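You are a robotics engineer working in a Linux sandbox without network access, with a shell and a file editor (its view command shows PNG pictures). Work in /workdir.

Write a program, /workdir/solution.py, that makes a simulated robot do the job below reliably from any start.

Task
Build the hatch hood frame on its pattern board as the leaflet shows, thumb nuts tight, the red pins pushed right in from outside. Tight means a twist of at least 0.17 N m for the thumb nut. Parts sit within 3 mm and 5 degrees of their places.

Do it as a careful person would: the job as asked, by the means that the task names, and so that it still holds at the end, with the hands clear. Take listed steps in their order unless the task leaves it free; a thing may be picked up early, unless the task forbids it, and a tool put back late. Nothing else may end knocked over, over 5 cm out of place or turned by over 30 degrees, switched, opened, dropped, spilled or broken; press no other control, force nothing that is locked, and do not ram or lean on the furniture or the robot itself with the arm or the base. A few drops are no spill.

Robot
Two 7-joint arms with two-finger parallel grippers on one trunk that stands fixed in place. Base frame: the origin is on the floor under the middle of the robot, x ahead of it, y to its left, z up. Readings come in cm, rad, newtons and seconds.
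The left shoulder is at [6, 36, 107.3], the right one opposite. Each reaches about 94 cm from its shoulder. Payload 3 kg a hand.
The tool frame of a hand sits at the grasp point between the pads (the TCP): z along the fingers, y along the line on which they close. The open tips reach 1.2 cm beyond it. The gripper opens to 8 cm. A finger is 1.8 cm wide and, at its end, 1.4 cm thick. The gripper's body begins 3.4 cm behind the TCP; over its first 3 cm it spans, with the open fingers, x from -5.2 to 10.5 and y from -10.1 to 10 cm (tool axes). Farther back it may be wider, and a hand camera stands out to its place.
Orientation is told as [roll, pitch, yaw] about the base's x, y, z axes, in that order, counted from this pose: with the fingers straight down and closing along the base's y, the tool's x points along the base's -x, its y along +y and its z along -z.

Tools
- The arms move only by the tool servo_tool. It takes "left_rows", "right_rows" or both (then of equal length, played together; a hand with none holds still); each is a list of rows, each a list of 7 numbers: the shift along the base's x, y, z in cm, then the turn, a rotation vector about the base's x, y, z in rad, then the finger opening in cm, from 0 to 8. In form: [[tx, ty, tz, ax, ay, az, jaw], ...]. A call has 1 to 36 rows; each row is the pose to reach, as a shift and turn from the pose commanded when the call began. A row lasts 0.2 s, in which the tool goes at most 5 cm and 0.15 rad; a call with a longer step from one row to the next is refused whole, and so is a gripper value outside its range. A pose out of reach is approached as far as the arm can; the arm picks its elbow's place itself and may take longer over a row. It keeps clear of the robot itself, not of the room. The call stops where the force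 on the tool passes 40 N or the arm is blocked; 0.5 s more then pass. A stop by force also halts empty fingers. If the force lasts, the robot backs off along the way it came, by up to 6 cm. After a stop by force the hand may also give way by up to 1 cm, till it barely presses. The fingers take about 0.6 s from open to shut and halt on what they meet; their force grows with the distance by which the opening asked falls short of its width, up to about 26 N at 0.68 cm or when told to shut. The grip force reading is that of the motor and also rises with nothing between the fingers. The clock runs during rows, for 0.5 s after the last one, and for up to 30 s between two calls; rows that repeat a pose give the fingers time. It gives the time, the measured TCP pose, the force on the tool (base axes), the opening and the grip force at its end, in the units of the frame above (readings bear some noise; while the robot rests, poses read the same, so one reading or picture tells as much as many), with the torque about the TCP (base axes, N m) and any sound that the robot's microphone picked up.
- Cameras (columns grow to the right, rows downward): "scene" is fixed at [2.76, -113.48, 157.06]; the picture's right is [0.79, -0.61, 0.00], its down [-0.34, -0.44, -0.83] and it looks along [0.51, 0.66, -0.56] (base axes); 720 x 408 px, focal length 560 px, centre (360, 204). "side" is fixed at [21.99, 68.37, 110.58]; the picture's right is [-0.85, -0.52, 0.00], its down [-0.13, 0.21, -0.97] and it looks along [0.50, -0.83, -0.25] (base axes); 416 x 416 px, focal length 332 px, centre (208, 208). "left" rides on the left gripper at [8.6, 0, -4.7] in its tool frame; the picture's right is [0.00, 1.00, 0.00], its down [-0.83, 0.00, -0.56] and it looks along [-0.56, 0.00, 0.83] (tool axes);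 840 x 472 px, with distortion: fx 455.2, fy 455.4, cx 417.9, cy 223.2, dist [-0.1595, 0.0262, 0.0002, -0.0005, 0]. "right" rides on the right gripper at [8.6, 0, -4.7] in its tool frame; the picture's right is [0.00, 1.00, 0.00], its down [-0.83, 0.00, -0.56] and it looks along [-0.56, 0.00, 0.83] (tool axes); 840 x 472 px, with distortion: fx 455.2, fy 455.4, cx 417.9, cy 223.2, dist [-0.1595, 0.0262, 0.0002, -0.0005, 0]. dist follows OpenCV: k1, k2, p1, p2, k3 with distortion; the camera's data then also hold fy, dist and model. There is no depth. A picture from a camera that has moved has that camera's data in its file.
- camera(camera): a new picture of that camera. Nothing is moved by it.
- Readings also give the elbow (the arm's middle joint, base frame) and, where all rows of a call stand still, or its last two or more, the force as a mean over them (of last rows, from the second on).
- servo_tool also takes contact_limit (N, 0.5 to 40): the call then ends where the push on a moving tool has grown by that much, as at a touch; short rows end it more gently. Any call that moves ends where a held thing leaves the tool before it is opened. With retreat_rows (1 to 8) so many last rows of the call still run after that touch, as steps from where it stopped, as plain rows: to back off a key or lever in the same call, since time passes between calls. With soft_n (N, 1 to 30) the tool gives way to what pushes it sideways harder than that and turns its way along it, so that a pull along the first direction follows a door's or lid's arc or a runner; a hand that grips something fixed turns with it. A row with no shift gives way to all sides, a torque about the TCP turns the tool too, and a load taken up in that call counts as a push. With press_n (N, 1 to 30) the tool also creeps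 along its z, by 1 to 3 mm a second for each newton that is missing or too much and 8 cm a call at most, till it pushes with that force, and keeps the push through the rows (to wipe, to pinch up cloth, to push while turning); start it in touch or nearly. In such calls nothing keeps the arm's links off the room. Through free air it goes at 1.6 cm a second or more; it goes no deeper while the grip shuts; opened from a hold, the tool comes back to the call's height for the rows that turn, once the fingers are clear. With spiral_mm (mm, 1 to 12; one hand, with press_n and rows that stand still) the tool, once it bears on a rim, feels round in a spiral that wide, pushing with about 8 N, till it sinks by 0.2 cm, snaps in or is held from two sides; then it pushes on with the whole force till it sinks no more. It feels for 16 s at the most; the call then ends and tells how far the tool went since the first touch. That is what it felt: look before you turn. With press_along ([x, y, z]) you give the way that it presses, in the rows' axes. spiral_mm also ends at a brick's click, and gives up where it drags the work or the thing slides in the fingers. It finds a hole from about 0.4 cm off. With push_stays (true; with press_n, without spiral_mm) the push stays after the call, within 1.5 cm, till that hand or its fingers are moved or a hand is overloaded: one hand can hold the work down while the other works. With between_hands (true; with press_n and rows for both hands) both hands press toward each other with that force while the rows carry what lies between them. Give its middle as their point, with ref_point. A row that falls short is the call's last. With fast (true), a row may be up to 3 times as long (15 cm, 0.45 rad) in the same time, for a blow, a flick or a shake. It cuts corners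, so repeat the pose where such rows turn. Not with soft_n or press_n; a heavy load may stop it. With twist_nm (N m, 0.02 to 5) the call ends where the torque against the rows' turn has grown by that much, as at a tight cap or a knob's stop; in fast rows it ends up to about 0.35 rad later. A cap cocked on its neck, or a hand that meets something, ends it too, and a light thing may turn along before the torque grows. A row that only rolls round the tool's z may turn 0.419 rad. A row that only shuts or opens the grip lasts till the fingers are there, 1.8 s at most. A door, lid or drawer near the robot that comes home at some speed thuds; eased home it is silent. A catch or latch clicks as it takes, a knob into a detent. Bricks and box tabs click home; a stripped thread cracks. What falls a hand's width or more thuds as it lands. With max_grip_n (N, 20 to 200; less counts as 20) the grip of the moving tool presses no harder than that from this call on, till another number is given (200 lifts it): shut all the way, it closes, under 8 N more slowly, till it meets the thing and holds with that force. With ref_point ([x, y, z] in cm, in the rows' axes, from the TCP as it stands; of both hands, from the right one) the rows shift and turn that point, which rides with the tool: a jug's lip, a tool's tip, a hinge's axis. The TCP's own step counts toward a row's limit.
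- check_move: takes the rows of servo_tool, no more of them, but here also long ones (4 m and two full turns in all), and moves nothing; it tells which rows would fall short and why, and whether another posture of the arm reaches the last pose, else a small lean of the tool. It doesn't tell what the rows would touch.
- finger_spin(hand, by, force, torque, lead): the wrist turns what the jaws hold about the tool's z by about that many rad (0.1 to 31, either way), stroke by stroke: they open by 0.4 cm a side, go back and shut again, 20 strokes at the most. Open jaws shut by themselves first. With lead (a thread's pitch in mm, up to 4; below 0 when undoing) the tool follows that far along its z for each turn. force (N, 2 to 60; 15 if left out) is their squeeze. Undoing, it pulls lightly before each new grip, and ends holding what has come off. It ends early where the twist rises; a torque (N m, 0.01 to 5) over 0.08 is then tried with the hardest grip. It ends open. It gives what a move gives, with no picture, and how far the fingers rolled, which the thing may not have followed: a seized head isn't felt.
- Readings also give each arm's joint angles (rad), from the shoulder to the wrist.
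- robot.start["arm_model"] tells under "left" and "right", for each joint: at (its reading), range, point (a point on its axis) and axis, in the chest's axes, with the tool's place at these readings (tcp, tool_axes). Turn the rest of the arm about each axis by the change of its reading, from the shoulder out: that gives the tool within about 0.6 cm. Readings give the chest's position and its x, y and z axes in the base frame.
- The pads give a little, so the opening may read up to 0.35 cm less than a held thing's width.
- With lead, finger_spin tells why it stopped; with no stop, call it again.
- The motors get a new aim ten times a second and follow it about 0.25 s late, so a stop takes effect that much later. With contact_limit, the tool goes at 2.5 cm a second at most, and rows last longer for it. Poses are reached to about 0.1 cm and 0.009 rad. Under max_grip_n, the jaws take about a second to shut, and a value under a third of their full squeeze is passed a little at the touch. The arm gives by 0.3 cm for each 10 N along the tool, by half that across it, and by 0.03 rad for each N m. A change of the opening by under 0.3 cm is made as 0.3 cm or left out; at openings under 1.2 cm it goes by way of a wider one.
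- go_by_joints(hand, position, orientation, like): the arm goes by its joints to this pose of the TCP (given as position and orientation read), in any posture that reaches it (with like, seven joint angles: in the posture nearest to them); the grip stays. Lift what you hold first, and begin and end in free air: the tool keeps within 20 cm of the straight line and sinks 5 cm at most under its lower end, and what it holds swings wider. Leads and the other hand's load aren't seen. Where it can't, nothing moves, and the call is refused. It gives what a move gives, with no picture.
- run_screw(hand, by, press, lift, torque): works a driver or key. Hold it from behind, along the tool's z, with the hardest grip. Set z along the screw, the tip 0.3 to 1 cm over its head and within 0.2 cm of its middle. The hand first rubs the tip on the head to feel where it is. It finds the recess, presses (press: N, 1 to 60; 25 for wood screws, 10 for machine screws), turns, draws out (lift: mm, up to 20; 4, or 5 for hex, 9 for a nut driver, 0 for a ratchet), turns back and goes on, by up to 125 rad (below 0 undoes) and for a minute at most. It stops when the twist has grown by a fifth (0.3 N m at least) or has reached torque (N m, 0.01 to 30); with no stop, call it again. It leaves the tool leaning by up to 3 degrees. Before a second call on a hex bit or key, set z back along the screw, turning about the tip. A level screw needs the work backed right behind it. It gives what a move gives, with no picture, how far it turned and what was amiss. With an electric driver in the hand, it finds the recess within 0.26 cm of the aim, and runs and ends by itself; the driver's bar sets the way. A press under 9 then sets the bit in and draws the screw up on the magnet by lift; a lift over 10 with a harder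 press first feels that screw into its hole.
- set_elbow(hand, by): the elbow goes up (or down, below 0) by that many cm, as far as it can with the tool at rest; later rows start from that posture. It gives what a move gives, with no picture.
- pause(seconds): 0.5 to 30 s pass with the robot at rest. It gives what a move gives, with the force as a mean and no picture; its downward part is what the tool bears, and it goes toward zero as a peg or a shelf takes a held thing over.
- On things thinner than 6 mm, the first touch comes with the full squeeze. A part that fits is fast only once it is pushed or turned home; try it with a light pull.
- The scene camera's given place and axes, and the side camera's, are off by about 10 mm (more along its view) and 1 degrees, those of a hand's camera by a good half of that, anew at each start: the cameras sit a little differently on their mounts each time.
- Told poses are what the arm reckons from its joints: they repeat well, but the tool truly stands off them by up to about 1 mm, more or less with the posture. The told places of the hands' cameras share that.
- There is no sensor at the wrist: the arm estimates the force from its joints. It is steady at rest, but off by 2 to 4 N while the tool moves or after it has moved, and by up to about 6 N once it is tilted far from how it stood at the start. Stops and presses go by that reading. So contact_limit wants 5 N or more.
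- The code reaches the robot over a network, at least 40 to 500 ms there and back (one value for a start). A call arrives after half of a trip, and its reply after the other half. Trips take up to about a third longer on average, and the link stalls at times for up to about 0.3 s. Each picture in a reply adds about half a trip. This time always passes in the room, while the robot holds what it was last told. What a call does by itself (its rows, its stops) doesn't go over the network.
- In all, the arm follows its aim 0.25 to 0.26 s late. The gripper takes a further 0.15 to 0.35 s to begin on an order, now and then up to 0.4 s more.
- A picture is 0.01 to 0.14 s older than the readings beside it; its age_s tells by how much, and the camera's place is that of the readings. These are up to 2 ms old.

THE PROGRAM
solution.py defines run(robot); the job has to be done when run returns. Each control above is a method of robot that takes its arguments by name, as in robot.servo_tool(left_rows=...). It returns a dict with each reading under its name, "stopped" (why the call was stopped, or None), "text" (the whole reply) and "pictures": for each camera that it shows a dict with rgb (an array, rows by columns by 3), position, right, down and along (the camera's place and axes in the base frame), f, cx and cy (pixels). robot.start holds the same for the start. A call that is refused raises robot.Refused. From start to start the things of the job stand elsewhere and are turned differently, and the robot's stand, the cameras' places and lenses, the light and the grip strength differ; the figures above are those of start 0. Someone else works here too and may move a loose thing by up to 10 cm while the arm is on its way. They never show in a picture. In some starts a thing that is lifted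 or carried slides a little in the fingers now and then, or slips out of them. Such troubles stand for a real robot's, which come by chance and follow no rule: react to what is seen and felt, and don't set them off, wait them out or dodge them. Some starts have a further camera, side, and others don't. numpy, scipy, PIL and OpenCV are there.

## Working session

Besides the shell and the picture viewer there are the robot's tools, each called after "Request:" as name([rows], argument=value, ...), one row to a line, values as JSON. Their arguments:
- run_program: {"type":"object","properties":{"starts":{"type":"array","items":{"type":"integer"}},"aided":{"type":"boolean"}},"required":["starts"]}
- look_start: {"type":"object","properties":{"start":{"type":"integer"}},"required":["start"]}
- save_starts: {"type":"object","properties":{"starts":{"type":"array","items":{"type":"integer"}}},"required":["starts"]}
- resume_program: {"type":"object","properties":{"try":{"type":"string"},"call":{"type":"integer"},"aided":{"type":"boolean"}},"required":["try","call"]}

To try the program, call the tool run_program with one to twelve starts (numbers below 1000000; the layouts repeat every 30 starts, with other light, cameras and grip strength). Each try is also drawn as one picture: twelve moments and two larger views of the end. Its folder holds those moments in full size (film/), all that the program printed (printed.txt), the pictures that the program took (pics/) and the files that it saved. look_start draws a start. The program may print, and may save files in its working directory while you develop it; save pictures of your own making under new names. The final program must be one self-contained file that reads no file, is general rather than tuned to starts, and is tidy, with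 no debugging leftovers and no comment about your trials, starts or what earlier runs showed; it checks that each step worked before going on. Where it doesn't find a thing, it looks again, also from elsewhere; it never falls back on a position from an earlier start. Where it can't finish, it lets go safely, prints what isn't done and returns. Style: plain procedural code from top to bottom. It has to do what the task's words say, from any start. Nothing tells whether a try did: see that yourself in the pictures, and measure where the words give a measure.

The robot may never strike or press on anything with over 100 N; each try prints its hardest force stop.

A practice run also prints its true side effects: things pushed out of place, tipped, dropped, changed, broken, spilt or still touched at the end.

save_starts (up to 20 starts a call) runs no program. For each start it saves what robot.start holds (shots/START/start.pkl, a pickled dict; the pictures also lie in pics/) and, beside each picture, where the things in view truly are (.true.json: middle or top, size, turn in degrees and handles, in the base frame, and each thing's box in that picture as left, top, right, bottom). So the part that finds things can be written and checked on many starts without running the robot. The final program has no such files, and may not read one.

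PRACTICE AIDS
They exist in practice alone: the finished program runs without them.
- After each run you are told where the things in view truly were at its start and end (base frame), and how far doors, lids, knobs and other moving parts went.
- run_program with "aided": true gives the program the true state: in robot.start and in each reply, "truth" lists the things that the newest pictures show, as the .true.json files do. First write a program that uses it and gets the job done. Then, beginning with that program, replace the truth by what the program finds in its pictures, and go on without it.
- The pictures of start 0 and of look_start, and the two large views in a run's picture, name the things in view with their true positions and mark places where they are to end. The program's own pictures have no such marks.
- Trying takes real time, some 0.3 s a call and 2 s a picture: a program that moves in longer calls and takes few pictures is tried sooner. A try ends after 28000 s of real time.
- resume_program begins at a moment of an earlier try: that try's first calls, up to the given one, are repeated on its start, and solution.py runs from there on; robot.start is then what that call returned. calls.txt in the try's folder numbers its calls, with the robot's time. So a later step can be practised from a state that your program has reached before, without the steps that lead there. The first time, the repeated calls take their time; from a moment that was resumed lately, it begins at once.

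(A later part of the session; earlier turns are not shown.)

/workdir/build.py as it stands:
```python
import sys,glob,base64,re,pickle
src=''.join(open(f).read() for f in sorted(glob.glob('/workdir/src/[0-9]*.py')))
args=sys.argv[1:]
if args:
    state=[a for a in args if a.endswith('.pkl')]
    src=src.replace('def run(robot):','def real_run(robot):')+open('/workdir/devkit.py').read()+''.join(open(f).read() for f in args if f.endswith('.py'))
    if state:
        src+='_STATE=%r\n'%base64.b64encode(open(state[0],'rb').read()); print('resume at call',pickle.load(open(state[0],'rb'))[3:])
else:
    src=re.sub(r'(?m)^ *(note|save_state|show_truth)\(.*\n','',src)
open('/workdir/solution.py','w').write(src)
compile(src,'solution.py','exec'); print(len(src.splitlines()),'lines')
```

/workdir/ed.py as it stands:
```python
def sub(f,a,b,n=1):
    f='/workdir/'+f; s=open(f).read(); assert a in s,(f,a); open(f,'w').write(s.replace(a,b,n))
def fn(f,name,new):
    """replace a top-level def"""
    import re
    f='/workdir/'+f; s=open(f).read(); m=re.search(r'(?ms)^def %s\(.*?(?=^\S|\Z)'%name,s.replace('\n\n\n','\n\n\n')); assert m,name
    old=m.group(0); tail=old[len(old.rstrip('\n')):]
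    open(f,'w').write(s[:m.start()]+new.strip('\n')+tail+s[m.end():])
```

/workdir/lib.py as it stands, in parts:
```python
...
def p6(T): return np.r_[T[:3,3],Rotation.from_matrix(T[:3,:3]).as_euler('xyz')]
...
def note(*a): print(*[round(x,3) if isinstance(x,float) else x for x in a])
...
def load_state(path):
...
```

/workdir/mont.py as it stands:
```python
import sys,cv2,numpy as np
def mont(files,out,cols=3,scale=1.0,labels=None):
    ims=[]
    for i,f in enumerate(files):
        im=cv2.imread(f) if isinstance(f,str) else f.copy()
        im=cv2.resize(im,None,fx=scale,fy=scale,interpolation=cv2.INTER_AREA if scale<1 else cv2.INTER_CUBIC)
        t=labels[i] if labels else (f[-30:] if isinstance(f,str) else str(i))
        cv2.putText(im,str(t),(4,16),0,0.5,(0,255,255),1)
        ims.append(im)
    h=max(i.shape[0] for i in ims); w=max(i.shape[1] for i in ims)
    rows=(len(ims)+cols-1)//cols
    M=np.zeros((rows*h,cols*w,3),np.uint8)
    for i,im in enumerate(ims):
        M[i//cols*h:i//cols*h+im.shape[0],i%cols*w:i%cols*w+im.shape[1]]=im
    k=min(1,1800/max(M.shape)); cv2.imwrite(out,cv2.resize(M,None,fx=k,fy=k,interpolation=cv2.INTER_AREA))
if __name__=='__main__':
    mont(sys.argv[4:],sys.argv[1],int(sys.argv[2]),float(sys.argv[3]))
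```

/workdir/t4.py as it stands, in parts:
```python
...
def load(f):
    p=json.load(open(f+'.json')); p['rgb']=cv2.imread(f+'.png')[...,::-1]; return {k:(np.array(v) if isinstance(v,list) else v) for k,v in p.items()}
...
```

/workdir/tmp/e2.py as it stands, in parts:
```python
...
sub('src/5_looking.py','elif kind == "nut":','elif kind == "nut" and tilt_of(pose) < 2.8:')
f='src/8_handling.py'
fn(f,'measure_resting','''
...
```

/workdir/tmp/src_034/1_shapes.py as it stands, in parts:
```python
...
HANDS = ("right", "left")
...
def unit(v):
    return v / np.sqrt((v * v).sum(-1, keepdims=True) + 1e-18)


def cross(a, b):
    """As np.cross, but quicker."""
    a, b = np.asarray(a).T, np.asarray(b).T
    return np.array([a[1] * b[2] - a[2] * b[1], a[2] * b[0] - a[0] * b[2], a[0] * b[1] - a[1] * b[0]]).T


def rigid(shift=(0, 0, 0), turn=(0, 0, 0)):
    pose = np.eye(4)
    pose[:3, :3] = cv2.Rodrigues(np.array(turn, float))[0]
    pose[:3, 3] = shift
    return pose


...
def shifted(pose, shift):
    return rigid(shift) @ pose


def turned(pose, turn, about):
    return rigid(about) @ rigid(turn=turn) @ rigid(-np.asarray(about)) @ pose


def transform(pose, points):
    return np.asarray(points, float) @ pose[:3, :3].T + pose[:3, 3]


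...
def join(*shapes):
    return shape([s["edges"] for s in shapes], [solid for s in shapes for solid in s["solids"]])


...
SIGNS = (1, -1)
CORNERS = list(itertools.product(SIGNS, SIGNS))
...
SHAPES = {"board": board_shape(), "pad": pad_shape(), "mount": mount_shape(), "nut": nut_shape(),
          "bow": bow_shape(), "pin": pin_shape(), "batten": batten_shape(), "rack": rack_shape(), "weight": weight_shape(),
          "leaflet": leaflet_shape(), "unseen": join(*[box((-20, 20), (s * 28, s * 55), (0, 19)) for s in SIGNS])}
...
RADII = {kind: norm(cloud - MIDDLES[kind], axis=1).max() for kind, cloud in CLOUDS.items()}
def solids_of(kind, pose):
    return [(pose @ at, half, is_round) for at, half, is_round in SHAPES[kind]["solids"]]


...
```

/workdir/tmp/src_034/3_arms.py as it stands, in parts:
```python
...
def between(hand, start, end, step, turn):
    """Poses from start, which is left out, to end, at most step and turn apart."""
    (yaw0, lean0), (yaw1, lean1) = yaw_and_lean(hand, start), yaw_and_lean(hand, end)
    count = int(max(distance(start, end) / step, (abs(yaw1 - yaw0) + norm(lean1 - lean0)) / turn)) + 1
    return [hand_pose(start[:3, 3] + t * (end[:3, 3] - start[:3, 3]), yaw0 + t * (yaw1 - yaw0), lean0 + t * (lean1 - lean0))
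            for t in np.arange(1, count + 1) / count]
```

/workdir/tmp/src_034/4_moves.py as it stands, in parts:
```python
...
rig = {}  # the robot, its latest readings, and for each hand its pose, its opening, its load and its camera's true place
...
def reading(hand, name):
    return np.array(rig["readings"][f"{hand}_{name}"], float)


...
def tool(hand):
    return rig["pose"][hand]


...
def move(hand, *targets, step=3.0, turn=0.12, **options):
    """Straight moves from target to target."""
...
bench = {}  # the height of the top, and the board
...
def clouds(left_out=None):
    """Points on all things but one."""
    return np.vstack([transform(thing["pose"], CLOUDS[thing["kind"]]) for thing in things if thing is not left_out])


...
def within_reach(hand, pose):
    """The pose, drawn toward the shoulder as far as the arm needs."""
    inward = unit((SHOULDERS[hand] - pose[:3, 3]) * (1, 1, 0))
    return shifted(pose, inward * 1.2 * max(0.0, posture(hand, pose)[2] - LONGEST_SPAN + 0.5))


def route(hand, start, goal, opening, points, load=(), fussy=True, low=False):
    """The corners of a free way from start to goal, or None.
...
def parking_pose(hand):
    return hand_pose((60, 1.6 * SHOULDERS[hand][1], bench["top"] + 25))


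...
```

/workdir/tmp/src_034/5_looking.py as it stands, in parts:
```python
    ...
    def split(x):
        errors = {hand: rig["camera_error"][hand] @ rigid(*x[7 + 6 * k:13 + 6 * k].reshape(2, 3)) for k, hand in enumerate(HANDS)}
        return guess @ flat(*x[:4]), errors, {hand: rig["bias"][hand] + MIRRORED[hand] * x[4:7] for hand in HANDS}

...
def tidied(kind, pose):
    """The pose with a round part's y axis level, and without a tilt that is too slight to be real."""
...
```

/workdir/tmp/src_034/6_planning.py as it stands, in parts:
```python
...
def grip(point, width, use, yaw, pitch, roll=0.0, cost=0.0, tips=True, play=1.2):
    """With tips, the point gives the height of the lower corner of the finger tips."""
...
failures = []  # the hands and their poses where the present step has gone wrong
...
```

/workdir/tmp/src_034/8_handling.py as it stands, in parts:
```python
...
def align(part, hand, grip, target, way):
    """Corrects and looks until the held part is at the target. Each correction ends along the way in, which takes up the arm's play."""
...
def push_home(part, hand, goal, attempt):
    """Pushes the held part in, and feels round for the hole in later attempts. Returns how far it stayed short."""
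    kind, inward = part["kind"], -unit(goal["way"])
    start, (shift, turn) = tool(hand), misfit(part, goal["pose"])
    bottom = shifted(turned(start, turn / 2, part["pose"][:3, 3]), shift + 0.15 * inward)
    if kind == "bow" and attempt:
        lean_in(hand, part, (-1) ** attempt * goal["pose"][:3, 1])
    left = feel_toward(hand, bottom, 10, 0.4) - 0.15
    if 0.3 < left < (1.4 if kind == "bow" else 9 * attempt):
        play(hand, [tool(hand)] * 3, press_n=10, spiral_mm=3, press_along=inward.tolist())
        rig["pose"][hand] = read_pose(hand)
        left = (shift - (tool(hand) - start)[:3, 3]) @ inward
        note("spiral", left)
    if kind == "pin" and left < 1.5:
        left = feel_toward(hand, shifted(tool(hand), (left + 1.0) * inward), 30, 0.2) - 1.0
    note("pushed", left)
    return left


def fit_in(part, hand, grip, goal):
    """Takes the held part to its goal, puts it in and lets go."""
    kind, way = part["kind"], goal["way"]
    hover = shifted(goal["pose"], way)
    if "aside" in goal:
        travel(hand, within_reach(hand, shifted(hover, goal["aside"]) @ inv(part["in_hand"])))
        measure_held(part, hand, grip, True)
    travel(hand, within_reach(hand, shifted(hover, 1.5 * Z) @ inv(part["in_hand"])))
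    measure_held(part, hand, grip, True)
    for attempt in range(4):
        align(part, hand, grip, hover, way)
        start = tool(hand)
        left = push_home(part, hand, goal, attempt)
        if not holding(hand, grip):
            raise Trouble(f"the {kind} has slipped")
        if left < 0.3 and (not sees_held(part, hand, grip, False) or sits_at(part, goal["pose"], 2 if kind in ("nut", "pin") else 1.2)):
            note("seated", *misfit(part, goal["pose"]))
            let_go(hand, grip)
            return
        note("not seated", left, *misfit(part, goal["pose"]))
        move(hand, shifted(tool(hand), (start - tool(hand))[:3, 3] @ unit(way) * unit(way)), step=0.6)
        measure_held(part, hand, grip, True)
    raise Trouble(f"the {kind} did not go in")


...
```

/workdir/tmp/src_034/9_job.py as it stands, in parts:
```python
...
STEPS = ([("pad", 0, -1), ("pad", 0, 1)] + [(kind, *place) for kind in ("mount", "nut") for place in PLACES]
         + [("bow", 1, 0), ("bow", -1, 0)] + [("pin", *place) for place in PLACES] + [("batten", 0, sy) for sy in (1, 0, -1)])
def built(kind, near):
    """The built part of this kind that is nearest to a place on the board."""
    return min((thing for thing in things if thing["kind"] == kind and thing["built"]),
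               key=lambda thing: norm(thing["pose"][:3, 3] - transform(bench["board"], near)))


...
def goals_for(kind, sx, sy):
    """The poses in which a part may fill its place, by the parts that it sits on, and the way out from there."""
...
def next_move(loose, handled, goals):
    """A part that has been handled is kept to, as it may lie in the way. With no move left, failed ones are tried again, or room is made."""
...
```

```bash
cd /workdir; export OMP_NUM_THREADS=1 OPENBLAS_NUM_THREADS=1; ls runs | tail -50 | tr '\n' ' '; cat > t63.py <<'E'
from lib import *
import sys,os,re
rows=[]
for d in sorted(sum([glob.glob(f'runs/{r}*') for r in sys.argv[1:]],[])):
    run=d[5:]
    if not os.path.exists(d+'/s10.pkl') or not os.path.exists(d+'/s6.pkl'): continue
    def forks(st):
        load_state(run+'/'+st); B=inv(bench['board'])
        return {(sx,s):transform(B@built('mount',(sx*5.8,s*13,0))['pose'],(5.2,0,0))[1]-13*s for sx in SIGNS for s in SIGNS}
    a,b=forks('s6'),forks('s10')
    L=pickle.load(open(d+'/log.pkl','rb')); pins={}; mounts={}
    for n,kw,r in L:
        if isinstance(r,dict) and r.get('truth') and n=='camera':
            for t in r['truth']:
                c=t['centre']
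                if t['name'].endswith('pin') and abs(c[2]-78.5)<0.15 and abs(abs(c[0]-75.8)-11)<0.4: pins[(1 if c[0]>75 else -1,1 if c[1]>-12 else -1)]=c[1]
                if t['name'].endswith('mount') and abs(c[2]-78.0)<0.15: mounts[(1 if c[0]>75 else -1,1 if c[1]>-12 else -1)]=(c[1],t['yaw'])
    tries={}; cur=None; fk={}
    for l in open(d+'/notes.txt'):
        w=l.split()
        if len(w)>6 and w[3]=='=====plan': cur=tuple(w[4:7])
        if len(w)>4 and w[3]=='pushed': tries[cur]=tries.get(cur,0)+1
        if len(w)>4 and w[3]=='fork': fk.setdefault((int(w[4]),int(w[5])),[]).append(w[6][0]+w[7])
    for sx in SIGNS:
        span=pins.get((sx,1),np.nan)-pins.get((sx,-1),np.nan)
        m=[mounts.get((sx,s),(np.nan,np.nan)) for s in SIGNS]
        fy=[y+sx*2.5*np.radians((yaw+180)%180-90) for y,yaw in m]
        print(run,'%2d'%sx,'built %5.2f %5.2f gap %5.2f | trued %5.2f %5.2f gap %5.2f | pinspan %.1f mountgap %5.2f'%(a[sx,1],a[sx,-1],a[sx,1]-a[sx,-1],b[sx,1],b[sx,-1],b[sx,1]-b[sx,-1],span,fy[0]-fy[1]-26),'tries',tries.get(('bow',str(sx),'0')),fk.get((sx,1)),fk.get((sx,-1)))
E
python t63.py 030 034
```

```text
016_start9 017_start4 018_start4 019_start4 020_start17 020_start18 020_start19 020_start20 020_start21 020_start22 020_start23 020_start24 020_start25 020_start26 021_start20 022_start20 023_start20 024_start22 025_start22 026_start22 027_start22 028_start22 029_start22 030_start27 030_start28 030_start29 030_start30 030_start31 030_start32 030_start33 030_start34 030_start35 030_start36 030_start37 030_start38 031_start29 032_start32 033_start32 034_start39 034_start40 034_start41 034_start42 034_start43 034_start44 034_start45 034_start46 034_start47 034_start48 034_start49 034_start50 030_start27  1 built  0.02 -0.06 gap  0.07 | trued  0.02 -0.06 gap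  0.07 | pinspan 28.1 mountgap -0.10 tries 1 None None
030_start27 -1 built  0.01  0.00 gap  0.01 | trued  0.01  0.00 gap  0.01 | pinspan 28.2 mountgap  0.00 tries 1 None None
030_start28  1 built  0.08 -0.02 gap  0.10 | trued  0.08 -0.02 gap  0.10 | pinspan 28.2 mountgap -0.04 tries 1 None None
030_start28 -1 built -0.04 -0.07 gap  0.02 | trued -0.04 -0.07 gap  0.02 | pinspan 28.1 mountgap -0.06 tries 1 None None
030_start29  1 built  0.00 -0.03 gap  0.04 | trued  0.00 -0.03 gap  0.04 | pinspan nan mountgap -0.20 tries 12 None None
030_start29 -1 built  0.05 -0.29 gap  0.34 | trued  0.05 -0.29 gap  0.34 | pinspan nan mountgap  0.33 tries None None None
030_start30  1 built  0.05 -0.02 gap  0.06 | trued  0.05 -0.02 gap  0.06 | pinspan 28.2 mountgap  0.09 tries 1 None None
030_start30 -1 built  0.08  0.04 gap  0.04 | trued  0.08  0.04 gap  0.04 | pinspan 28.2 mountgap -0.06 tries 1 None None
030_start31  1 built -0.05 -0.05 gap -0.00 | trued -0.05 -0.05 gap -0.00 | pinspan 28.1 mountgap -0.06 tries 1 None None
030_start31 -1 built  0.00 -0.07 gap  0.07 | trued  0.00 -0.07 gap  0.07 | pinspan 28.2 mountgap  0.04 tries 1 None None
030_start34  1 built -0.05 -0.01 gap -0.03 | trued -0.05 -0.01 gap -0.03 | pinspan 28.0 mountgap -0.04 tries 1 None None
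030_start34 -1 built  0.05  0.07 gap -0.02 | trued  0.05  0.07 gap -0.02 | pinspan 28.1 mountgap -0.14 tries 1 None None
030_start35  1 built  0.07 -0.01 gap  0.08 | trued  0.07 -0.01 gap  0.08 | pinspan 28.1 mountgap  0.10 tries 1 None None
030_start35 -1 built  0.06  0.04 gap  0.02 | trued  0.06  0.04 gap  0.02 | pinspan 28.1 mountgap -0.10 tries 1 None None
030_start37  1 built  0.05 -0.05 gap  0.09 | trued  0.05 -0.05 gap  0.09 | pinspan 28.2 mountgap  0.00 tries 1 None None
030_start37 -1 built -0.02 -0.03 gap  0.01 | trued -0.02 -0.03 gap  0.01 | pinspan 28.1 mountgap  0.00 tries 1 None None
034_start39  1 built -0.11 -0.02 gap -0.09 | trued  0.02 -0.01 gap  0.04 | pinspan 28.1 mountgap  0.04 tries 1 ['l-0.021'] ['r-0.004']
034_start39 -1 built  0.04  0.00 gap  0.04 | trued  0.06  0.00 gap  0.06 | pinspan nan mountgap  0.00 tries 1 ['l0.064'] ['r-0.02']
034_start41  1 built -0.01 -0.03 gap  0.03 | trued -0.05 -0.08 gap  0.03 | pinspan 28.1 mountgap  0.04 tries 1 ['l0.048'] ['r-0.066', 'r-0.007']
034_start41 -1 built  0.06  0.07 gap -0.01 | trued  0.03 -0.05 gap  0.09 | pinspan 28.3 mountgap -0.04 tries 1 ['l0.035'] ['r0.082', 'r-0.046']
034_start42  1 built  0.05  0.01 gap  0.05 | trued -0.02 -0.11 gap  0.09 | pinspan 28.3 mountgap  0.10 tries 37 ['l0.019'] ['r-0.071', 'r0.047']
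034_start42 -1 built -0.01 -0.08 gap  0.06 | trued -0.01 -0.08 gap  0.07 | pinspan 28.1 mountgap  0.04 tries 1 ['l-0.014'] ['r-0.029']
034_start43  1 built -0.07 -0.06 gap -0.01 | trued -0.07 -0.08 gap  0.01 | pinspan 28.2 mountgap -0.06 tries 1 ['l0.066'] ['r-0.027']
034_start43 -1 built -0.01 -0.07 gap  0.07 | trued  0.03 -0.07 gap  0.09 | pinspan 28.1 mountgap  0.00 tries 1 ['l0.045', 'l0.025'] ['r-0.053']
034_start44  1 built -0.04 -0.07 gap  0.03 | trued -0.03 -0.06 gap  0.03 | pinspan 28.1 mountgap  0.04 tries 1 ['l0.028'] ['r-0.006']
034_start44 -1 built  0.05  0.05 gap  0.01 | trued  0.04  0.05 gap -0.00 | pinspan 28.1 mountgap -0.10 tries 1 ['l0.044'] ['r0.044']
034_start45  1 built  0.01 -0.06 gap  0.07 | trued  0.02 -0.06 gap  0.07 | pinspan 28.1 mountgap  0.04 tries 1 ['l-0.019'] ['r0.034']
034_start45 -1 built  0.01  0.03 gap -0.02 | trued -0.00  0.01 gap -0.01 | pinspan 28.1 mountgap  0.00 tries 1 ['l-0.002'] ['r0.049']
034_start46  1 built  0.01 -0.06 gap  0.07 | trued  0.05 -0.05 gap  0.10 | pinspan 28.1 mountgap  0.10 tries 1 ['l-0.048'] ['r0.056']
034_start46 -1 built  0.02  0.02 gap -0.00 | trued  0.00  0.01 gap -0.01 | pinspan 28.0 mountgap  0.00 tries 1 ['l0.005'] ['r0.048']
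034_start47  1 built -0.02 -0.07 gap  0.04 | trued  0.01 -0.05 gap  0.06 | pinspan 28.1 mountgap -0.06 tries 1 ['l-0.005'] ['r0.019', 'r0.018']
034_start47 -1 built  0.06 -0.01 gap  0.07 | trued  0.04 -0.02 gap  0.07 | pinspan 28.3 mountgap -0.04 tries 1 ['l0.044'] ['r-0.027']
034_start48  1 built -0.05 -0.04 gap -0.01 | trued -0.03 -0.05 gap  0.02 | pinspan 28.1 mountgap -0.06 tries 1 ['l0.028'] ['r-0.018']
034_start48 -1 built -0.03 -0.07 gap  0.04 | trued -0.01 -0.08 gap  0.07 | pinspan 28.1 mountgap  0.04 tries 1 ['l-0.006'] ['r-0.031']
034_start49  1 built  0.01 -0.03 gap  0.04 | trued -0.01 -0.03 gap  0.02 | pinspan 28.1 mountgap  0.00 tries 1 ['l0.011'] ['r-0.022']
034_start49 -1 built  0.03  0.02 gap  0.02 | trued  0.06 -0.00 gap  0.07 | pinspan 28.1 mountgap  0.00 tries 1 ['l0.064'] ['r-0.028']
034_start50  1 built -0.07 -0.03 gap -0.04 | trued -0.06 -0.11 gap  0.04 | pinspan 28.1 mountgap  0.00 tries 1 ['l0.063'] ['r-0.085', 'r0.002']
034_start50 -1 built  0.01 -0.01 gap  0.02 | trued  0.03 -0.01 gap  0.04 | pinspan 28.1 mountgap -0.06 tries 1 ['l0.034'] ['r-0.004']
```

```bash
cd /workdir; cat ed.py; cat t57.py; cat t61.py; cat exp/one.py exp/to12.py; head -30 simworld.py; python -c "import mujoco" ; python -c "import pybullet"
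```

```text
def sub(f,a,b,n=1):
    f='/workdir/'+f; s=open(f).read(); assert a in s,(f,a); open(f,'w').write(s.replace(a,b,n))
def fn(f,name,new):
    """replace a top-level def"""
    import re
    f='/workdir/'+f; s=open(f).read(); m=re.search(r'(?ms)^def %s\(.*?(?=^\S|\Z)'%name,s.replace('\n\n\n','\n\n\n')); assert m,name
    old=m.group(0); tail=old[len(old.rstrip('\n')):]
    open(f,'w').write(s[:m.start()]+new.strip('\n')+tail+s[m.end():])
import glob,re,sys,numpy as np,pickle
np.set_printoptions(suppress=True,linewidth=200,precision=2)
from collections import defaultdict
first=defaultdict(list); pushed=defaultdict(list)
for d in sorted(glob.glob('/workdir/runs/03[04]_*')):
    L=open(d+'/notes.txt').read().split('\n'); kind=None; st=0; log=None
    for i,l in enumerate(L):
        if '=====plan' in l: kind=l.split('=====plan')[1].split()[0]; use=l.split('=====plan')[1].split()[4]; st=0; final=l.endswith('True')
        if ' shut ' in l and final: st=1
        if st==1 and ' measure ' in l:
            v=np.array(re.search(r'\[(.*?)\]',l).group(1).split(),float); first[kind].append((d[-7:],v,float(l.split('measure')[1].split()[1]))); st=2
        if ' pushed ' in l: pushed[kind].append((round(float(l.split()[-1]),2),'S' if 'spiral' in L[i-1] else ''))
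        if 'held thing left' in l:
            log=log or pickle.load(open(d+'/log.pkl','rb')); n=int(l.split()[0]); h='left' if 'left hand' in l else 'right'
            f=[m for m in L[i:] if ' found ' in m or 'CRASH' in m][:1]
            print(d[-11:],kind,use,np.array(log[n][2][h+'_position']),'thud' in l,f[0].split('p',1)[1][3:90] if f else '')
for k,v in first.items():
    A=np.array([x[1] for x in v]); print(k,len(v),'median',np.median(A,0),'mad',1.48*np.median(abs(A-np.median(A,0)),0))
    for x in v:
        if np.linalg.norm(x[1][:3]-np.median(A,0)[:3])>0.13 and k in('nut','pin'): print('   ',*x)
print(sorted(pushed['nut']))
from lib import *
import time,lib
def show(part):
    kind=part['kind']; n=sum(t['built'] for t in things)-1
    t=time.time(); ch=next_move([part],part,[{**g,'final':1} for g in goals_for(*STEPS[n])])
    if ch:
        pt,h,g,goal=ch; print(pt['kind'],h,g['use'],'cost %.2f'%g['cost'],p6(g['pose']),'width %.2f'%g['width'],'take-z',(pt['pose']@g['pose'])[:3,2].round(2),'to',p6(goal['pose']),'%.0fs'%(time.time()-t))
    else: print('no plan','%.0fs'%(time.time()-t))
if __name__=='__main__':
  for st,kind in (('034_start40/crash','nut'),('034_start39/crash','pin')):
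    load_state(st); part=[t for t in things if t['kind']==kind and not t['built']][0]; show(part)
def dev_run(robot):
    load_state(robot)
    k=sum(t['built'] for t in things)-1
    build(*STEPS[k]); save_state('s%d'%(k+1))
    withdraw()
def dev_run(robot):
    load_state(robot)
    n=sum(t['built'] for t in things)-1
    for k in range(n,12):
        build(*STEPS[k]); save_state('s%d'%(k+1))
    withdraw()
from lib import *
from truth import truth
import time,sys
def world(s):
    T=truth(s); yb=-16 if s in(0,3,8) else -11
    things.clear(); bench.update(top=74.0,board=flat(76,yb,75.2))
    def add(k,P): add_thing(k,P)
    add('board',bench['board']); add('rack',flat(74,yb+39.5,74)); add('leaflet',flat(90.2,yb,74.3))
    for t in T:
        c=t['centre']; a=np.radians(t['yaw'])+pi/2
        if t['name']=='teak pad': add('pad',flat(c[0],c[1],74,a))
        if t['name']=='roof batten': add('batten',flat(c[0],c[1],74,a))
        if t['name']=='deck mount': add('mount',flat(c[0],c[1],74,a)@rigid(-2.7*X))
        if t['name']=='quick pin': add('pin',flat(c[0],c[1],74.74,a+pi*np.random.randint(2)))
        if t['name']=='thumb nut': add('nut',flat(c[0],c[1],74))
    for y in (35.9,43.1): add('bow',flat(74,yb+y,74.8,pi/2))
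    for p in [(58.5,9),(58.4,14.6),(55.5,4)]: add('nut',flat(p[0],yb+p[1],74))
    P=np.vstack([transform(t['pose'],CLOUDS[t['kind']]) for t in things])[:,:2]; bench['covered']=(P.min(0)-0.01,P.max(0))
    return yb
def goals_for(kind):
    B=bench['board']
    if kind=='pad': return [[{'pose':B@flat(0,sy*13,0,a),'way':3.5*Z} for a in (0,pi)] for sy in SIGNS]
    if kind=='mount': return [[{'pose':B@flat(sx*5.8,sy*13,1.2,0 if sx>0 else pi),'way':2.3*Z}] for sx,sy in CORNERS]
    if kind=='nut': return [[{'pose':B@flat(sx*5.8,sy*13,1.7,0),'way':1.8*Z}] for sx,sy in CORNERS]
    if kind=='bow': return [[{'pose':B@flat(sx*11,0,1.7,a),'way':3.3*Z,'seat':1} for a in (0,pi)] for sx in SIGNS]
    if kind=='pin': return [[{'pose':B@flat(sx*11,sy*13.94,3.4,-sy*pi/2)@rigid(turn=r*X),'way':2.9*sy*Y} for r in np.arange(-0.7,0.71,0.1)] for sx,sy in CORNERS]
    if kind=='batten': return [[{'pose':B@flat(0,k*5.5,1.7+16.09,a),'way':2*Z} for a in (0,pi)] for k in (1,0,-1)]Traceback (most recent call last):
  File "<string>", line 1, in <module>
    import pybullet
ModuleNotFoundError: No module named 'pybullet'
```

```bash
cd /workdir; export OMP_NUM_THREADS=1 OPENBLAS_NUM_THREADS=1; python -c "import mujoco; print(mujoco.__version__)"; python t57.py | head -30
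```

```text
3.10.0
030_start27 mount watched [ 65.83 -45.37  82.47] False found mount 0.545 [ 69.44  -50.696  73.93   -0.014  -0.003   1.963]
030_start27 nut fit [63.23  0.85 81.97] False found nut 0.39 [54.381 -4.868 75.012  1.982  1.549  2.684]
030_start28 pin fit [85.95 15.01 80.86] False  found pin 0.439 [86.429 18.319 74.72   0.029 -0.033  2.45 ]
030_start32 pad fit [75.59 -2.49 81.77] False found pad 0.699 [74.365 -5.086 75.988 -0.447  0.    -3.04 ]
030_start33 mount fit [66.81 -7.4  82.56] False found mount 0.553 [ 71.604 -14.351  75.275   0.001  -0.003   2.48 ]
030_start33 mount fit [ 64.73 -29.07  82.44] False found mount 0.231 [ 69.701 -35.277  78.097   1.711   0.361  -3.031]
030_start36 pad fit [73.27  5.97 81.72] False found pad 0.619 [73.448  6.325 75.028  0.039  0.083  1.994]
030_start37 mount watched [80.65 -5.03 81.2 ] False found mount 0.505 [73.017 -7.807 75.218  0.003 -0.003  0.028]
030_start37 mount watched [83.16 -1.71 81.64] False found mount 0.599 [75.499 -4.752 75.207  0.001  0.004  0.207]
034_start39 pin fit [83.34 15.14 80.9 ] False  found pin 0.525 [83.25  11.207 74.681 -0.01  -0.01  -1.959]
034_start39 pin shift [ 58.75 -36.98  92.59] True  found pin 0.541 [ 54.903 -43.209  74.763  -0.009  -0.051   1.857]
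034_start47 nut fit [ 65.76 -11.92  78.81] False found nut 0.502 [ 62.905 -10.206  74.986   0.018   0.037   0.498]
034_start50 pin fit [70.41 16.07 80.89] False  found pin 0.522 [76.096 13.457 74.822  0.001  0.008 -0.615]
pad 43 median [-0.01  0.04  0.01  0.    0.    0.  ] mad [0.07 0.11 0.04 0.   0.   0.01]
mount 79 median [-0.01 -0.01  0.01  0.   -0.   -0.  ] mad [0.09 0.08 0.04 0.   0.   0.01]
bow 39 median [-0.02 -0.04  0.04  0.    0.   -0.  ] mad [0.08 0.09 0.04 0.   0.   0.  ]
pin 66 median [-0.03  0.01  0.    0.    0.   -0.  ] mad [0.1  0.07 0.05 0.   0.   0.01]
    start28 [-0.38 -0.03 -0.04  0.    0.    0.02] 0.499
    start31 [-0.13 -0.08  0.01  0.    0.   -0.01] 0.621
    start35 [ 0.1  -0.01 -0.01  0.    0.    0.01] 0.641
    start35 [-0.02 -0.12  0.    0.    0.   -0.01] 0.585
    start39 [-0.19  0.12 -0.2   0.    0.04  0.  ] 0.586
    start39 [ 0.03  0.14  0.09  0.   -0.01  0.01] 0.553
    start41 [ 0.15 -0.03 -0.01 -0.    0.    0.01] 0.682
    start42 [ 0.09 -0.07 -0.06  0.   -0.    0.  ] 0.652
    start42 [ 0.05 -0.14  0.14 -0.   -0.03 -0.01] 0.667
    start42 [0.05 0.18 0.02 0.   0.   0.01] 0.694
    start43 [-0.18  0.04  0.07  0.    0.01  0.01] 0.532
    start44 [-0.17 -0.01  0.05  0.    0.    0.  ] 0.564
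    start44 [ 0.11  0.17 -0.03  0.01 -0.01  0.  ] 0.659
```

```bash
cd /workdir; export OMP_NUM_THREADS=1 OPENBLAS_NUM_THREADS=1; python - <<'E'
from ed import *
fn('src/8_handling.py','lean_in','''
def lean_in(hand, bow, first, sweep):
    """Starts a bow in its forks with one foot first, and sweeps it sideways till that foot leans on a wall of its fork.

    From there the other foot finds its fork even if the two stand only just near enough, or only just far enough apart.
    """
    start, feet = tool(hand), bow["pose"][:3, 3]
    for tilt, aside, down in ((0.035, -0.25, 0.0), (0.0, 0.45, 0.92), (0.0, 0.05, 1.35)):
        if move(hand, shifted(turned(start, tilt * cross(Z, first), feet), aside * sweep - down * Z), step=0.08, contact_limit=10):
            break
        note("leaned", reading(hand, "position"), reading(hand, "wrist_force"), reading(hand, "ft_torque"))
''')
sub('src/8_handling.py','''lean_in(hand, part, (-1) ** attempt * goal["pose"][:3, 1])''','''lean_in(hand, part, *np.outer(CORNERS[attempt - 1], goal["pose"][:3, 1]))''')
sub('src/8_handling.py','''    for attempt in range(4):
        align(''','''    for attempt in range(5):
        align(''')
E
cat > drop.py <<'E'
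from lib import *
import mujoco,time,sys
def geoms(sol,extra=''):
    o=''
    for at,half,rnd in sol:
        q=Rotation.from_matrix(at[:3,:3]).as_quat()[[3,0,1,2]]
        size=(half[[0,2]] if rnd else half)/100
        o+='<geom type="%s" size="%s" pos="%s" quat="%s" %s/>'%('cylinder' if rnd else 'box',' '.join(map(str,size)),' '.join(map(str,at[:3,3]/100)),' '.join(map(str,q)),extra)
    return o
def body_solids(kind):
    S=SHAPES[kind]['solids']
    if kind=='pin':
        S=S[:2]+[(rigid(((a+b)/2,0,0),(k*pi/4,0,0)),np.array([(b-a)/2,0.739,0.306]),False) for a,b in ((-0.31,0),(-2.55,-1.0)) for k in range(4)]
    return S
def drop(part,pose,vel,spin):
    kind=part['kind']; q=Rotation.from_matrix(pose[:3,:3]).as_quat()[[3,0,1,2]]
    fixed=[s for t in things if t is not part for s in solids_of(t['kind'],t['pose'])]
    xml='<mujoco><option timestep="0.001"/><default><geom solref="0.006 0.5" friction="0.6 0.002 0.0002" condim="%d"/></default><worldbody><geom type="plane" size="2 2 1" pos="0 0 %f"/>%s<body pos="%s" quat="%s"><freejoint/>%s</body></worldbody></mujoco>'%(6 if kind=='nut' else 3,bench['top']/100,geoms(fixed),' '.join(map(str,pose[:3,3]/100)),' '.join(map(str,q)),geoms(body_solids(kind),'density="2000"'))
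    m=mujoco.MjModel.from_xml_string(xml); d=mujoco.MjData(m); d.qvel[:3]=vel/100; d.qvel[3:]=spin
    for _ in range(2500): mujoco.mj_step(m,d)
    return rigid(d.qpos[:3]*100,Rotation.from_quat(d.qpos[[4,5,6,3]]).as_rotvec())
def carry(part,hand,grip,goal):
    start=shifted(part['pose']@grip['pose'],part['way']); end=within_reach(hand,shifted(goal['pose'],goal['way']+1.5*Z)@grip['pose'])
    rig['pose']={h:parking_pose(h) for h in HANDS}
    c=route(hand,start,end,grip['width'],clouds(part),solids_of(part['kind'],inv(grip['pose'])),low=part['kind'] in LOW)
    P=[start]
    for t in c or []:
        if not np.allclose(P[-1],t): P+=between(hand,P[-1],t,1.0,0.12)
    return [p@inv(grip['pose']) for p in P]
LOW=('nut',)
if __name__=='__main__':
    kinds=sys.argv[1].split(','); rng=np.random.default_rng(int(sys.argv[2])); N=int(sys.argv[3]); LOW=sys.argv[4].split(',') if len(sys.argv)>4 else LOW
    states=[f[5:-4] for f in sorted(glob.glob('runs/034_*/s[0-9]*.pkl')) if int(f.split('/s')[-1][:-4])<19 and STEPS[int(f.split('/s')[-1][:-4])][0] in kinds]
    for it in range(N):
        st=states[rng.integers(len(states))]; load_state(st); n=int(st.split('/s')[-1]); failures.clear()
        loose=[t for t in things if t['kind']==STEPS[n][0] and not t['built']]; goals=[{**g,'final':1} for g in goals_for(*STEPS[n])]
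        ch=next_move(loose,None,goals)
        if not ch or ch[2]['use']=='drag': continue
        part=ch[0]; P=carry(*ch); home=part['pose']
        if len(P)<4: continue
        for rep in range(4):
            k=rng.integers(1,len(P)-1); v=unit((P[k+1]-P[k])[:3,3])*10
            pose=drop(part,P[k],v+rng.normal(0,4,3),rng.normal(0,4 if RADII[part['kind']]<6 else 1,3))
            part['pose']=tidied(part['kind'],pose); failures.clear(); t=time.time()
            c=next_move([part],part,goals)
            res='NONE' if not c else ('clear' if c[0] is not part else c[2]['use']+('!' if 'final' in c[3] else ''))
            print(st,part['kind'],'h %.1f'%(P[k][2,3]-74),'at',p6(inv(bench['board'])@part['pose']).round(2),res,'%.0fs'%(time.time()-t),flush=True)
            with open('tmp/drops.pkl','ab') as f: pickle.dump((st,[t is part for t in things].index(True),part['pose'],res),f)
            part['pose']=home
E
timeout 200 python drop.py pin 1 3
```

```text
034_start45/s12 pin h 19.3 at [-20.65   1.98  -0.46   0.     0.     2.36] clear 5s
034_start45/s12 pin h 19.3 at [-10.9  -26.23   0.69   0.    -0.51   1.38] clear 13s
034_start45/s12 pin h 19.3 at [-14.31  -5.97  -0.46   0.     0.     1.59] NONE 23s
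034_start45/s12 pin h 3.1 at [-15.25 -28.79  -0.46   0.     0.     1.75] shift 4s
034_start48/s13 pin h 5.7 at [  9.26 -18.15  -0.06   0.    -0.16   2.61] NONE 12s
034_start48/s13 pin h 3.9 at [ -7.77 -25.69  -0.06   0.     0.36   1.8 ] fit! 1s
034_start48/s13 pin h 5.3 at [  8.29 -18.8   -0.46   0.     0.     2.53] NONE 15s
034_start48/s13 pin h 5.5 at [  8.11 -18.23  -0.46   0.     0.    -3.12] NONE 12s
034_start43/s15 pin h 9.6 at [-23.26  -3.13  -0.46   0.     0.    -1.69] fit! 2s
034_start43/s15 pin h 9.7 at [-14.63 -41.45  -0.46   0.     0.     3.06] fit! 1s
034_start43/s15 pin h 3.0 at [-18.38  -0.63  -0.46   0.     0.    -1.85] shift 5s
034_start43/s15 pin h 15.2 at [-20.7  -18.85  -0.46   0.     0.    -2.5 ] shift 4s
```

```bash
cd /workdir; export OMP_NUM_THREADS=1 OPENBLAS_NUM_THREADS=1; rm -f tmp/drops.pkl; python build.py exp/one.py runs/034_start42/s10.pkl; (timeout 900 python drop.py pin 2 25 > tmp/mc_pin.txt 2>&1; timeout 700 python drop.py nut 3 25 > tmp/mc_nut.txt 2>&1;  timeout 900 python drop.py mount 4 25 > tmp/mc_mount.txt 2>&1) > /dev/null 2>&1 &
```

```text
resume at call (625,)
2272 lines
```

Request:
resume_program(try="034_start42", call=625, aided=true)

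```text
start 42: the program ran to its end; ended at 3310 s after 690 calls; force stops 0; side effects: none; picture: runs/035_start42/film.png
truly, at the start (base frame, cm): teak pad middle [74.0, 11.2, 75.0], turned -90.0 degrees; teak pad middle [73.2, 18.1, 75.0], turned -87.0 degrees; deck mount middle [69.2, -50.3, 75.6], turned -93.0 degrees; quick pin middle [55.0, -15.8, 74.7], turned -180.0 degrees; deck mount middle [57.7, -53.9, 75.6], turned 42.0 degrees; quick pin middle [59.1, -19.3, 74.7], turned -171.0 degrees; deck mount middle [56.8, -46.0, 75.6], turned -98.0 degrees; quick pin middle [58.7, -27.9, 74.7], turned -154.0 degrees; deck mount middle [81.5, -53.2, 75.6], turned 35.0 degrees; quick pin middle [57.2, -36.3, 74.7], turned 153.0 degrees; hood bow middle [74.0, 32.1, 83.6], turned 0.0 degrees; hood bow middle [74.0, 24.9, 83.6], turned 0.0 degrees; roof batten middle [75.4, -32.3, 74.5], turned -86.0 degrees; roof batten middle [75.5, -37.3, 74.5], turned -92.0 degrees; roof batten middle [79.2, -44.7, 74.5], turned -89.0 degrees; thumb nut middle [55.8, 11.6, 75.0], turned -88.0 degrees
truly, at the end (base frame, cm): teak pad middle [75.8, -24.0, 76.2], turned -90.0 degrees; teak pad middle [75.8, 2.0, 76.2], turned -90.0 degrees; deck mount middle [84.3, -24.1, 78.0], turned -90.0 degrees; quick pin middle [55.0, -15.8, 74.7], turned -180.0 degrees; deck mount middle [84.2, 2.0, 78.0], turned -90.0 degrees; quick pin middle [59.1, -19.3, 74.7], turned -171.0 degrees; deck mount middle [67.3, 2.0, 78.0], turned 90.0 degrees; quick pin middle [58.7, -27.9, 74.7], turned -154.0 degrees; deck mount middle [67.3, -24.0, 78.0], turned 91.0 degrees; quick pin middle [57.2, -36.3, 74.7], turned 153.0 degrees; hood bow middle [86.7, -11.0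, 85.7], turned 90.0 degrees; hood bow middle [74.0, 24.9, 83.6], turned 0.0 degrees; roof batten middle [75.4, -32.3, 74.5], turned -86.0 degrees; roof batten middle [75.5, -37.3, 74.5], turned -92.0 degrees; roof batten middle [79.2, -44.7, 74.5], turned -89.0 degrees; thumb nut middle [70.0, 2.0, 77.9], turned -114.0 degrees
Trying again, as the bow did not go in.
Trying again, as the bow did not go in.
Trying again, as the bow did not go in.
Trying again, as the bow did not go in.
Trying again, as the bow did not go in.
Trying again, as the bow did not go in.
```

```bash
cd /workdir; grep -E "=====plan|TROUBLE|built|seated|found|fork|CRASH|pushed|leaned|spiral|truth" runs/035_start42/notes.txt | grep -v cand | cut -c1-190 | sed -n '1,50p'; echo ...;  grep -E "=====plan|TROUBLE|built|seated|found|fork|CRASH|pushed|leaned|spiral|truth" runs/035_start42/notes.txt | tail -22| cut -c1-190; for k in pin nut mount; do awk '{print $(NF-1)}' tmp/mc_$k.txt | sort | uniq -c | tr '\n' ' '; echo; done
```

```text
 627   1492 p2 =====plan bow 1 0 left watched [ 0.     0.    15.     3.142  0.     1.571] from [74.127 32.065 74.893  0.     0.     1.571] to [57.32   2.974 74.093  0.     0.    -0.   ] Fals
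 640   1542 p4 =====plan bow 1 0 right watched [ 0.    -2.75  15.    -2.742  0.    -1.571] from [57.318  3.006 74.093  0.     0.    -0.003] to [ 86.804 -11.102  76.993   0.      0.      0.00
 662   1592 p9 pushed 2.66
 662   1592 p9 not seated 2.66 [ 0.022  0.004 -3.301] [-0.002 -0.001 -0.   ]
 674   1609 p13 leaned [ 86.74 -13.56  95.31] [ 0.3 -1.6 -3.3] [0.35 0.19 0.21]
 675   1613 p13 leaned [ 86.72 -13.42  94.34] [ 1.1 -1.2 -3.9] [-0.02  0.01  0.23]
 676   1616 p13 leaned [ 86.66 -13.42  94.33] [1.6 3.4 0.8] [-0.03 -0.01  0.22]
 677   1617 p13 pushed 2.35
 677   1617 p13 not seated 2.35 [ 0.006  0.011 -3.31 ] [ 0.001 -0.001 -0.001]
 691   1637 p18 leaned [ 86.62 -13.1   95.39] [ 1.4 -0.6 -3.7] [0.09 0.02 0.09]
 692   1642 p18 leaned [ 86.66 -14.3   94.34] [ 1.4 -1.6 -3.5] [0.65 0.18 0.41]
 693   1645 p18 leaned [ 86.65 -14.25  94.27] [ 0.4 -8.1  1.7] [0.55 0.46 0.46]
 694   1647 p18 pushed 2.39
 694   1647 p18 not seated 2.39 [-0.003  0.053 -3.345] [ 0.003  0.002 -0.002]
 707   1668 p23 leaned [ 86.71 -14.63  95.05] [ 0.  -3.  -2.3] [0.4  0.18 0.14]
 708   1673 p23 leaned [ 86.81 -13.94  94.59] [  0.4 -12.2  -0.1] [ 0.73 -0.07  0.37]
 709   1676 p23 leaned [ 86.78 -13.94  94.58] [ 0.2 -5.4  4.1] [0.54 0.   0.19]
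 710   1678 p23 pushed 2.617
 710   1678 p23 not seated 2.617 [ 0.044  0.034 -3.312] [-0.002 -0.002  0.002]
 721   1695 p27 leaned [ 86.69 -14.14  95.12] [ 0.2 -1.2 -2.3] [0.15 0.   0.24]
 722   1698 p27 leaned [ 86.74 -14.3   94.35] [ 1.  -2.1 -1.5] [0.7  0.03 0.26]
 723   1701 p27 leaned [ 86.77 -14.25  94.23] [ 0.  -9.6  3.5] [0.53 0.12 0.32]
 724   1703 p27 pushed 2.304
 724   1703 p27 not seated 2.304 [-0.003 -0.009 -3.321] [-0.002 -0.002  0.003]
 729   1711 p29 TROUBLE the bow did not go in
 729   1711 p29 truth [86.9, -11.3, 89.0]/-90.0 [74.0, 24.9, 83.6]/0.0
 745   1791 p33 found bow 0.496 [57.203  2.855 74.142  0.003 -0.     3.139]
 745   1791 p33 =====plan bow 1 0 right watched [ 0.    -2.75  15.     2.842  0.     1.571] from [57.204  2.894 74.093  0.     0.     3.139] to [ 86.804 -11.102  76.993   0.      0.      0.0
 761   1864 p37 pushed 2.551
 761   1864 p37 not seated 2.551 [ 0.015  0.054 -3.31 ] [ 0.003 -0.002  0.   ]
 771   1878 p41 leaned [ 86.74 -13.32  95.34] [ 0.  -0.2 -2.6] [ 0.09 -0.04  0.19]
 772   1882 p41 leaned [ 86.72 -13.18  94.36] [ 0.7 -2.1 -0.6] [0.13 0.21 0.32]
 773   1885 p41 leaned [ 86.69 -13.19  94.36] [-0.6  2.4  4.3] [0.2  0.2  0.27]
 774   1887 p41 pushed 2.409
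 774   1887 p41 not seated 2.409 [ 0.029 -0.016 -3.344] [-0.001 -0.003 -0.001]
 792   1912 p49 leaned [ 86.7  -12.83  95.32] [ 0.7 -1.1 -1.7] [0.37 0.02 0.25]
 793   1917 p49 leaned [ 86.71 -14.04  94.37] [ 0.4  0.9 -1.5] [0.47 0.18 0.07]
 794   1920 p49 leaned [ 86.76 -14.01  94.33] [-0.4 -6.8  5.1] [0.31 0.39 0.16]
 795   1922 p49 pushed 2.396
 795   1922 p49 not seated 2.396 [-0.018 -0.028 -3.326] [-0.004 -0.    -0.004]
 809   1943 p55 leaned [ 86.71 -14.31  95.08] [ 0.8 -1.5 -2.8] [0.18 0.21 0.1 ]
 811   1949 p55 pushed 2.612
 811   1949 p55 not seated 2.612 [-0.    -0.038 -3.243] [-0.001  0.001  0.003]
 825   1969 p61 leaned [ 86.68 -13.94  95.17] [ 0.2 -1.3 -5. ] [0.37 0.06 0.27]
 826   1972 p61 leaned [ 86.67 -14.05  94.33] [ 1.1  0.  -0.6] [0.48 0.17 0.26]
 828   1977 p61 pushed 2.427
 828   1977 p61 not seated 2.427 [-0.004  0.006 -3.331] [ 0.001  0.001 -0.004]
 833   1983 p63 TROUBLE the bow did not go in
 833   1983 p63 truth [86.7, -11.2, 89.0]/91.0 [74.0, 24.9, 83.6]/0.0
 850   2069 p67 found bow 0.484 [57.227  2.745 74.14   0.003  0.002  3.138]
...
1231   3061 p182 leaned [86.67 -8.48 94.53] [-1.2 -3.7  6.1] [0.6  0.11 0.32]
1232   3063 p182 pushed 2.554
1232   3063 p182 not seated 2.554 [ 0.004  0.046 -3.286] [ 0.     0.001 -0.003]
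1244   3080 p187 leaned [86.68 -8.69 95.25] [ 0.6 -3.2 -2.6] [0.69 0.17 0.33]
1245   3083 p187 leaned [86.65 -8.87 94.27] [ 1.5 -2.9 -0.5] [1.   0.   0.49]
1246   3086 p187 leaned [86.74 -8.87 94.25] [ 0.2 -9.9  7.1] [0.97 0.16 0.32]
1247   3088 p187 pushed 2.4
1247   3088 p187 not seated 2.4 [-0.062 -0.014 -3.31 ] [-0.001  0.002  0.001]
1252   3094 p189 TROUBLE the bow did not go in
1252   3094 p189 truth [86.9, -11.3, 88.8]/-89.0 [74.0, 24.9, 83.6]/0.0
1269   3177 p193 found bow 0.5 [56.691  2.581 74.108  0.002  0.     3.129]
1269   3177 p193 =====plan bow 1 0 right watched [ 0.     2.75  15.     2.637 -0.132  1.643] from [56.689  2.606 74.093  0.     0.     3.129] to [ 86.804 -11.102  76.993   0.      0.      0.
1292   3258 p200 pushed 2.657
1292   3258 p200 not seated 2.657 [-0.039 -0.003 -3.309] [-0.002  0.002 -0.004]
1302   3272 p204 leaned [86.57 -7.88 95.08] [ 0.1 -1.5 -3.6] [0.85 0.17 0.36]
1303   3275 p204 leaned [86.55 -7.77 94.39] [ 0.8 -5.2 -0.9] [0.27 0.18 0.46]
1304   3278 p204 leaned [86.57 -8.09 93.91] [ 0.9 -3.4 -1.3] [0.89 0.37 0.63]
1307   3288 p204 spiral -0.008
1307   3288 p204 pushed -0.008
1308   3288 p205 seated [ 0.026  0.085 -0.031] [-0.002 -0.002  0.001]
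1314   3303 p207 built bow True [ 0.069 -0.032 -0.038] [-0.001 -0.001 -0.   ]
1314   3303 p207 truth [86.7, -11.0, 85.7]/90.0 [74.0, 24.9, 83.6]/0.0
      6 NONE       1 all       6 clear      59 fit!       3 pluck       1 right      25 shift 
      5 clear      30 fit!      14 pluck      26 right 
     10 clear       2 fit      42 fit!       7 right      31 shift       4 watched! 
```

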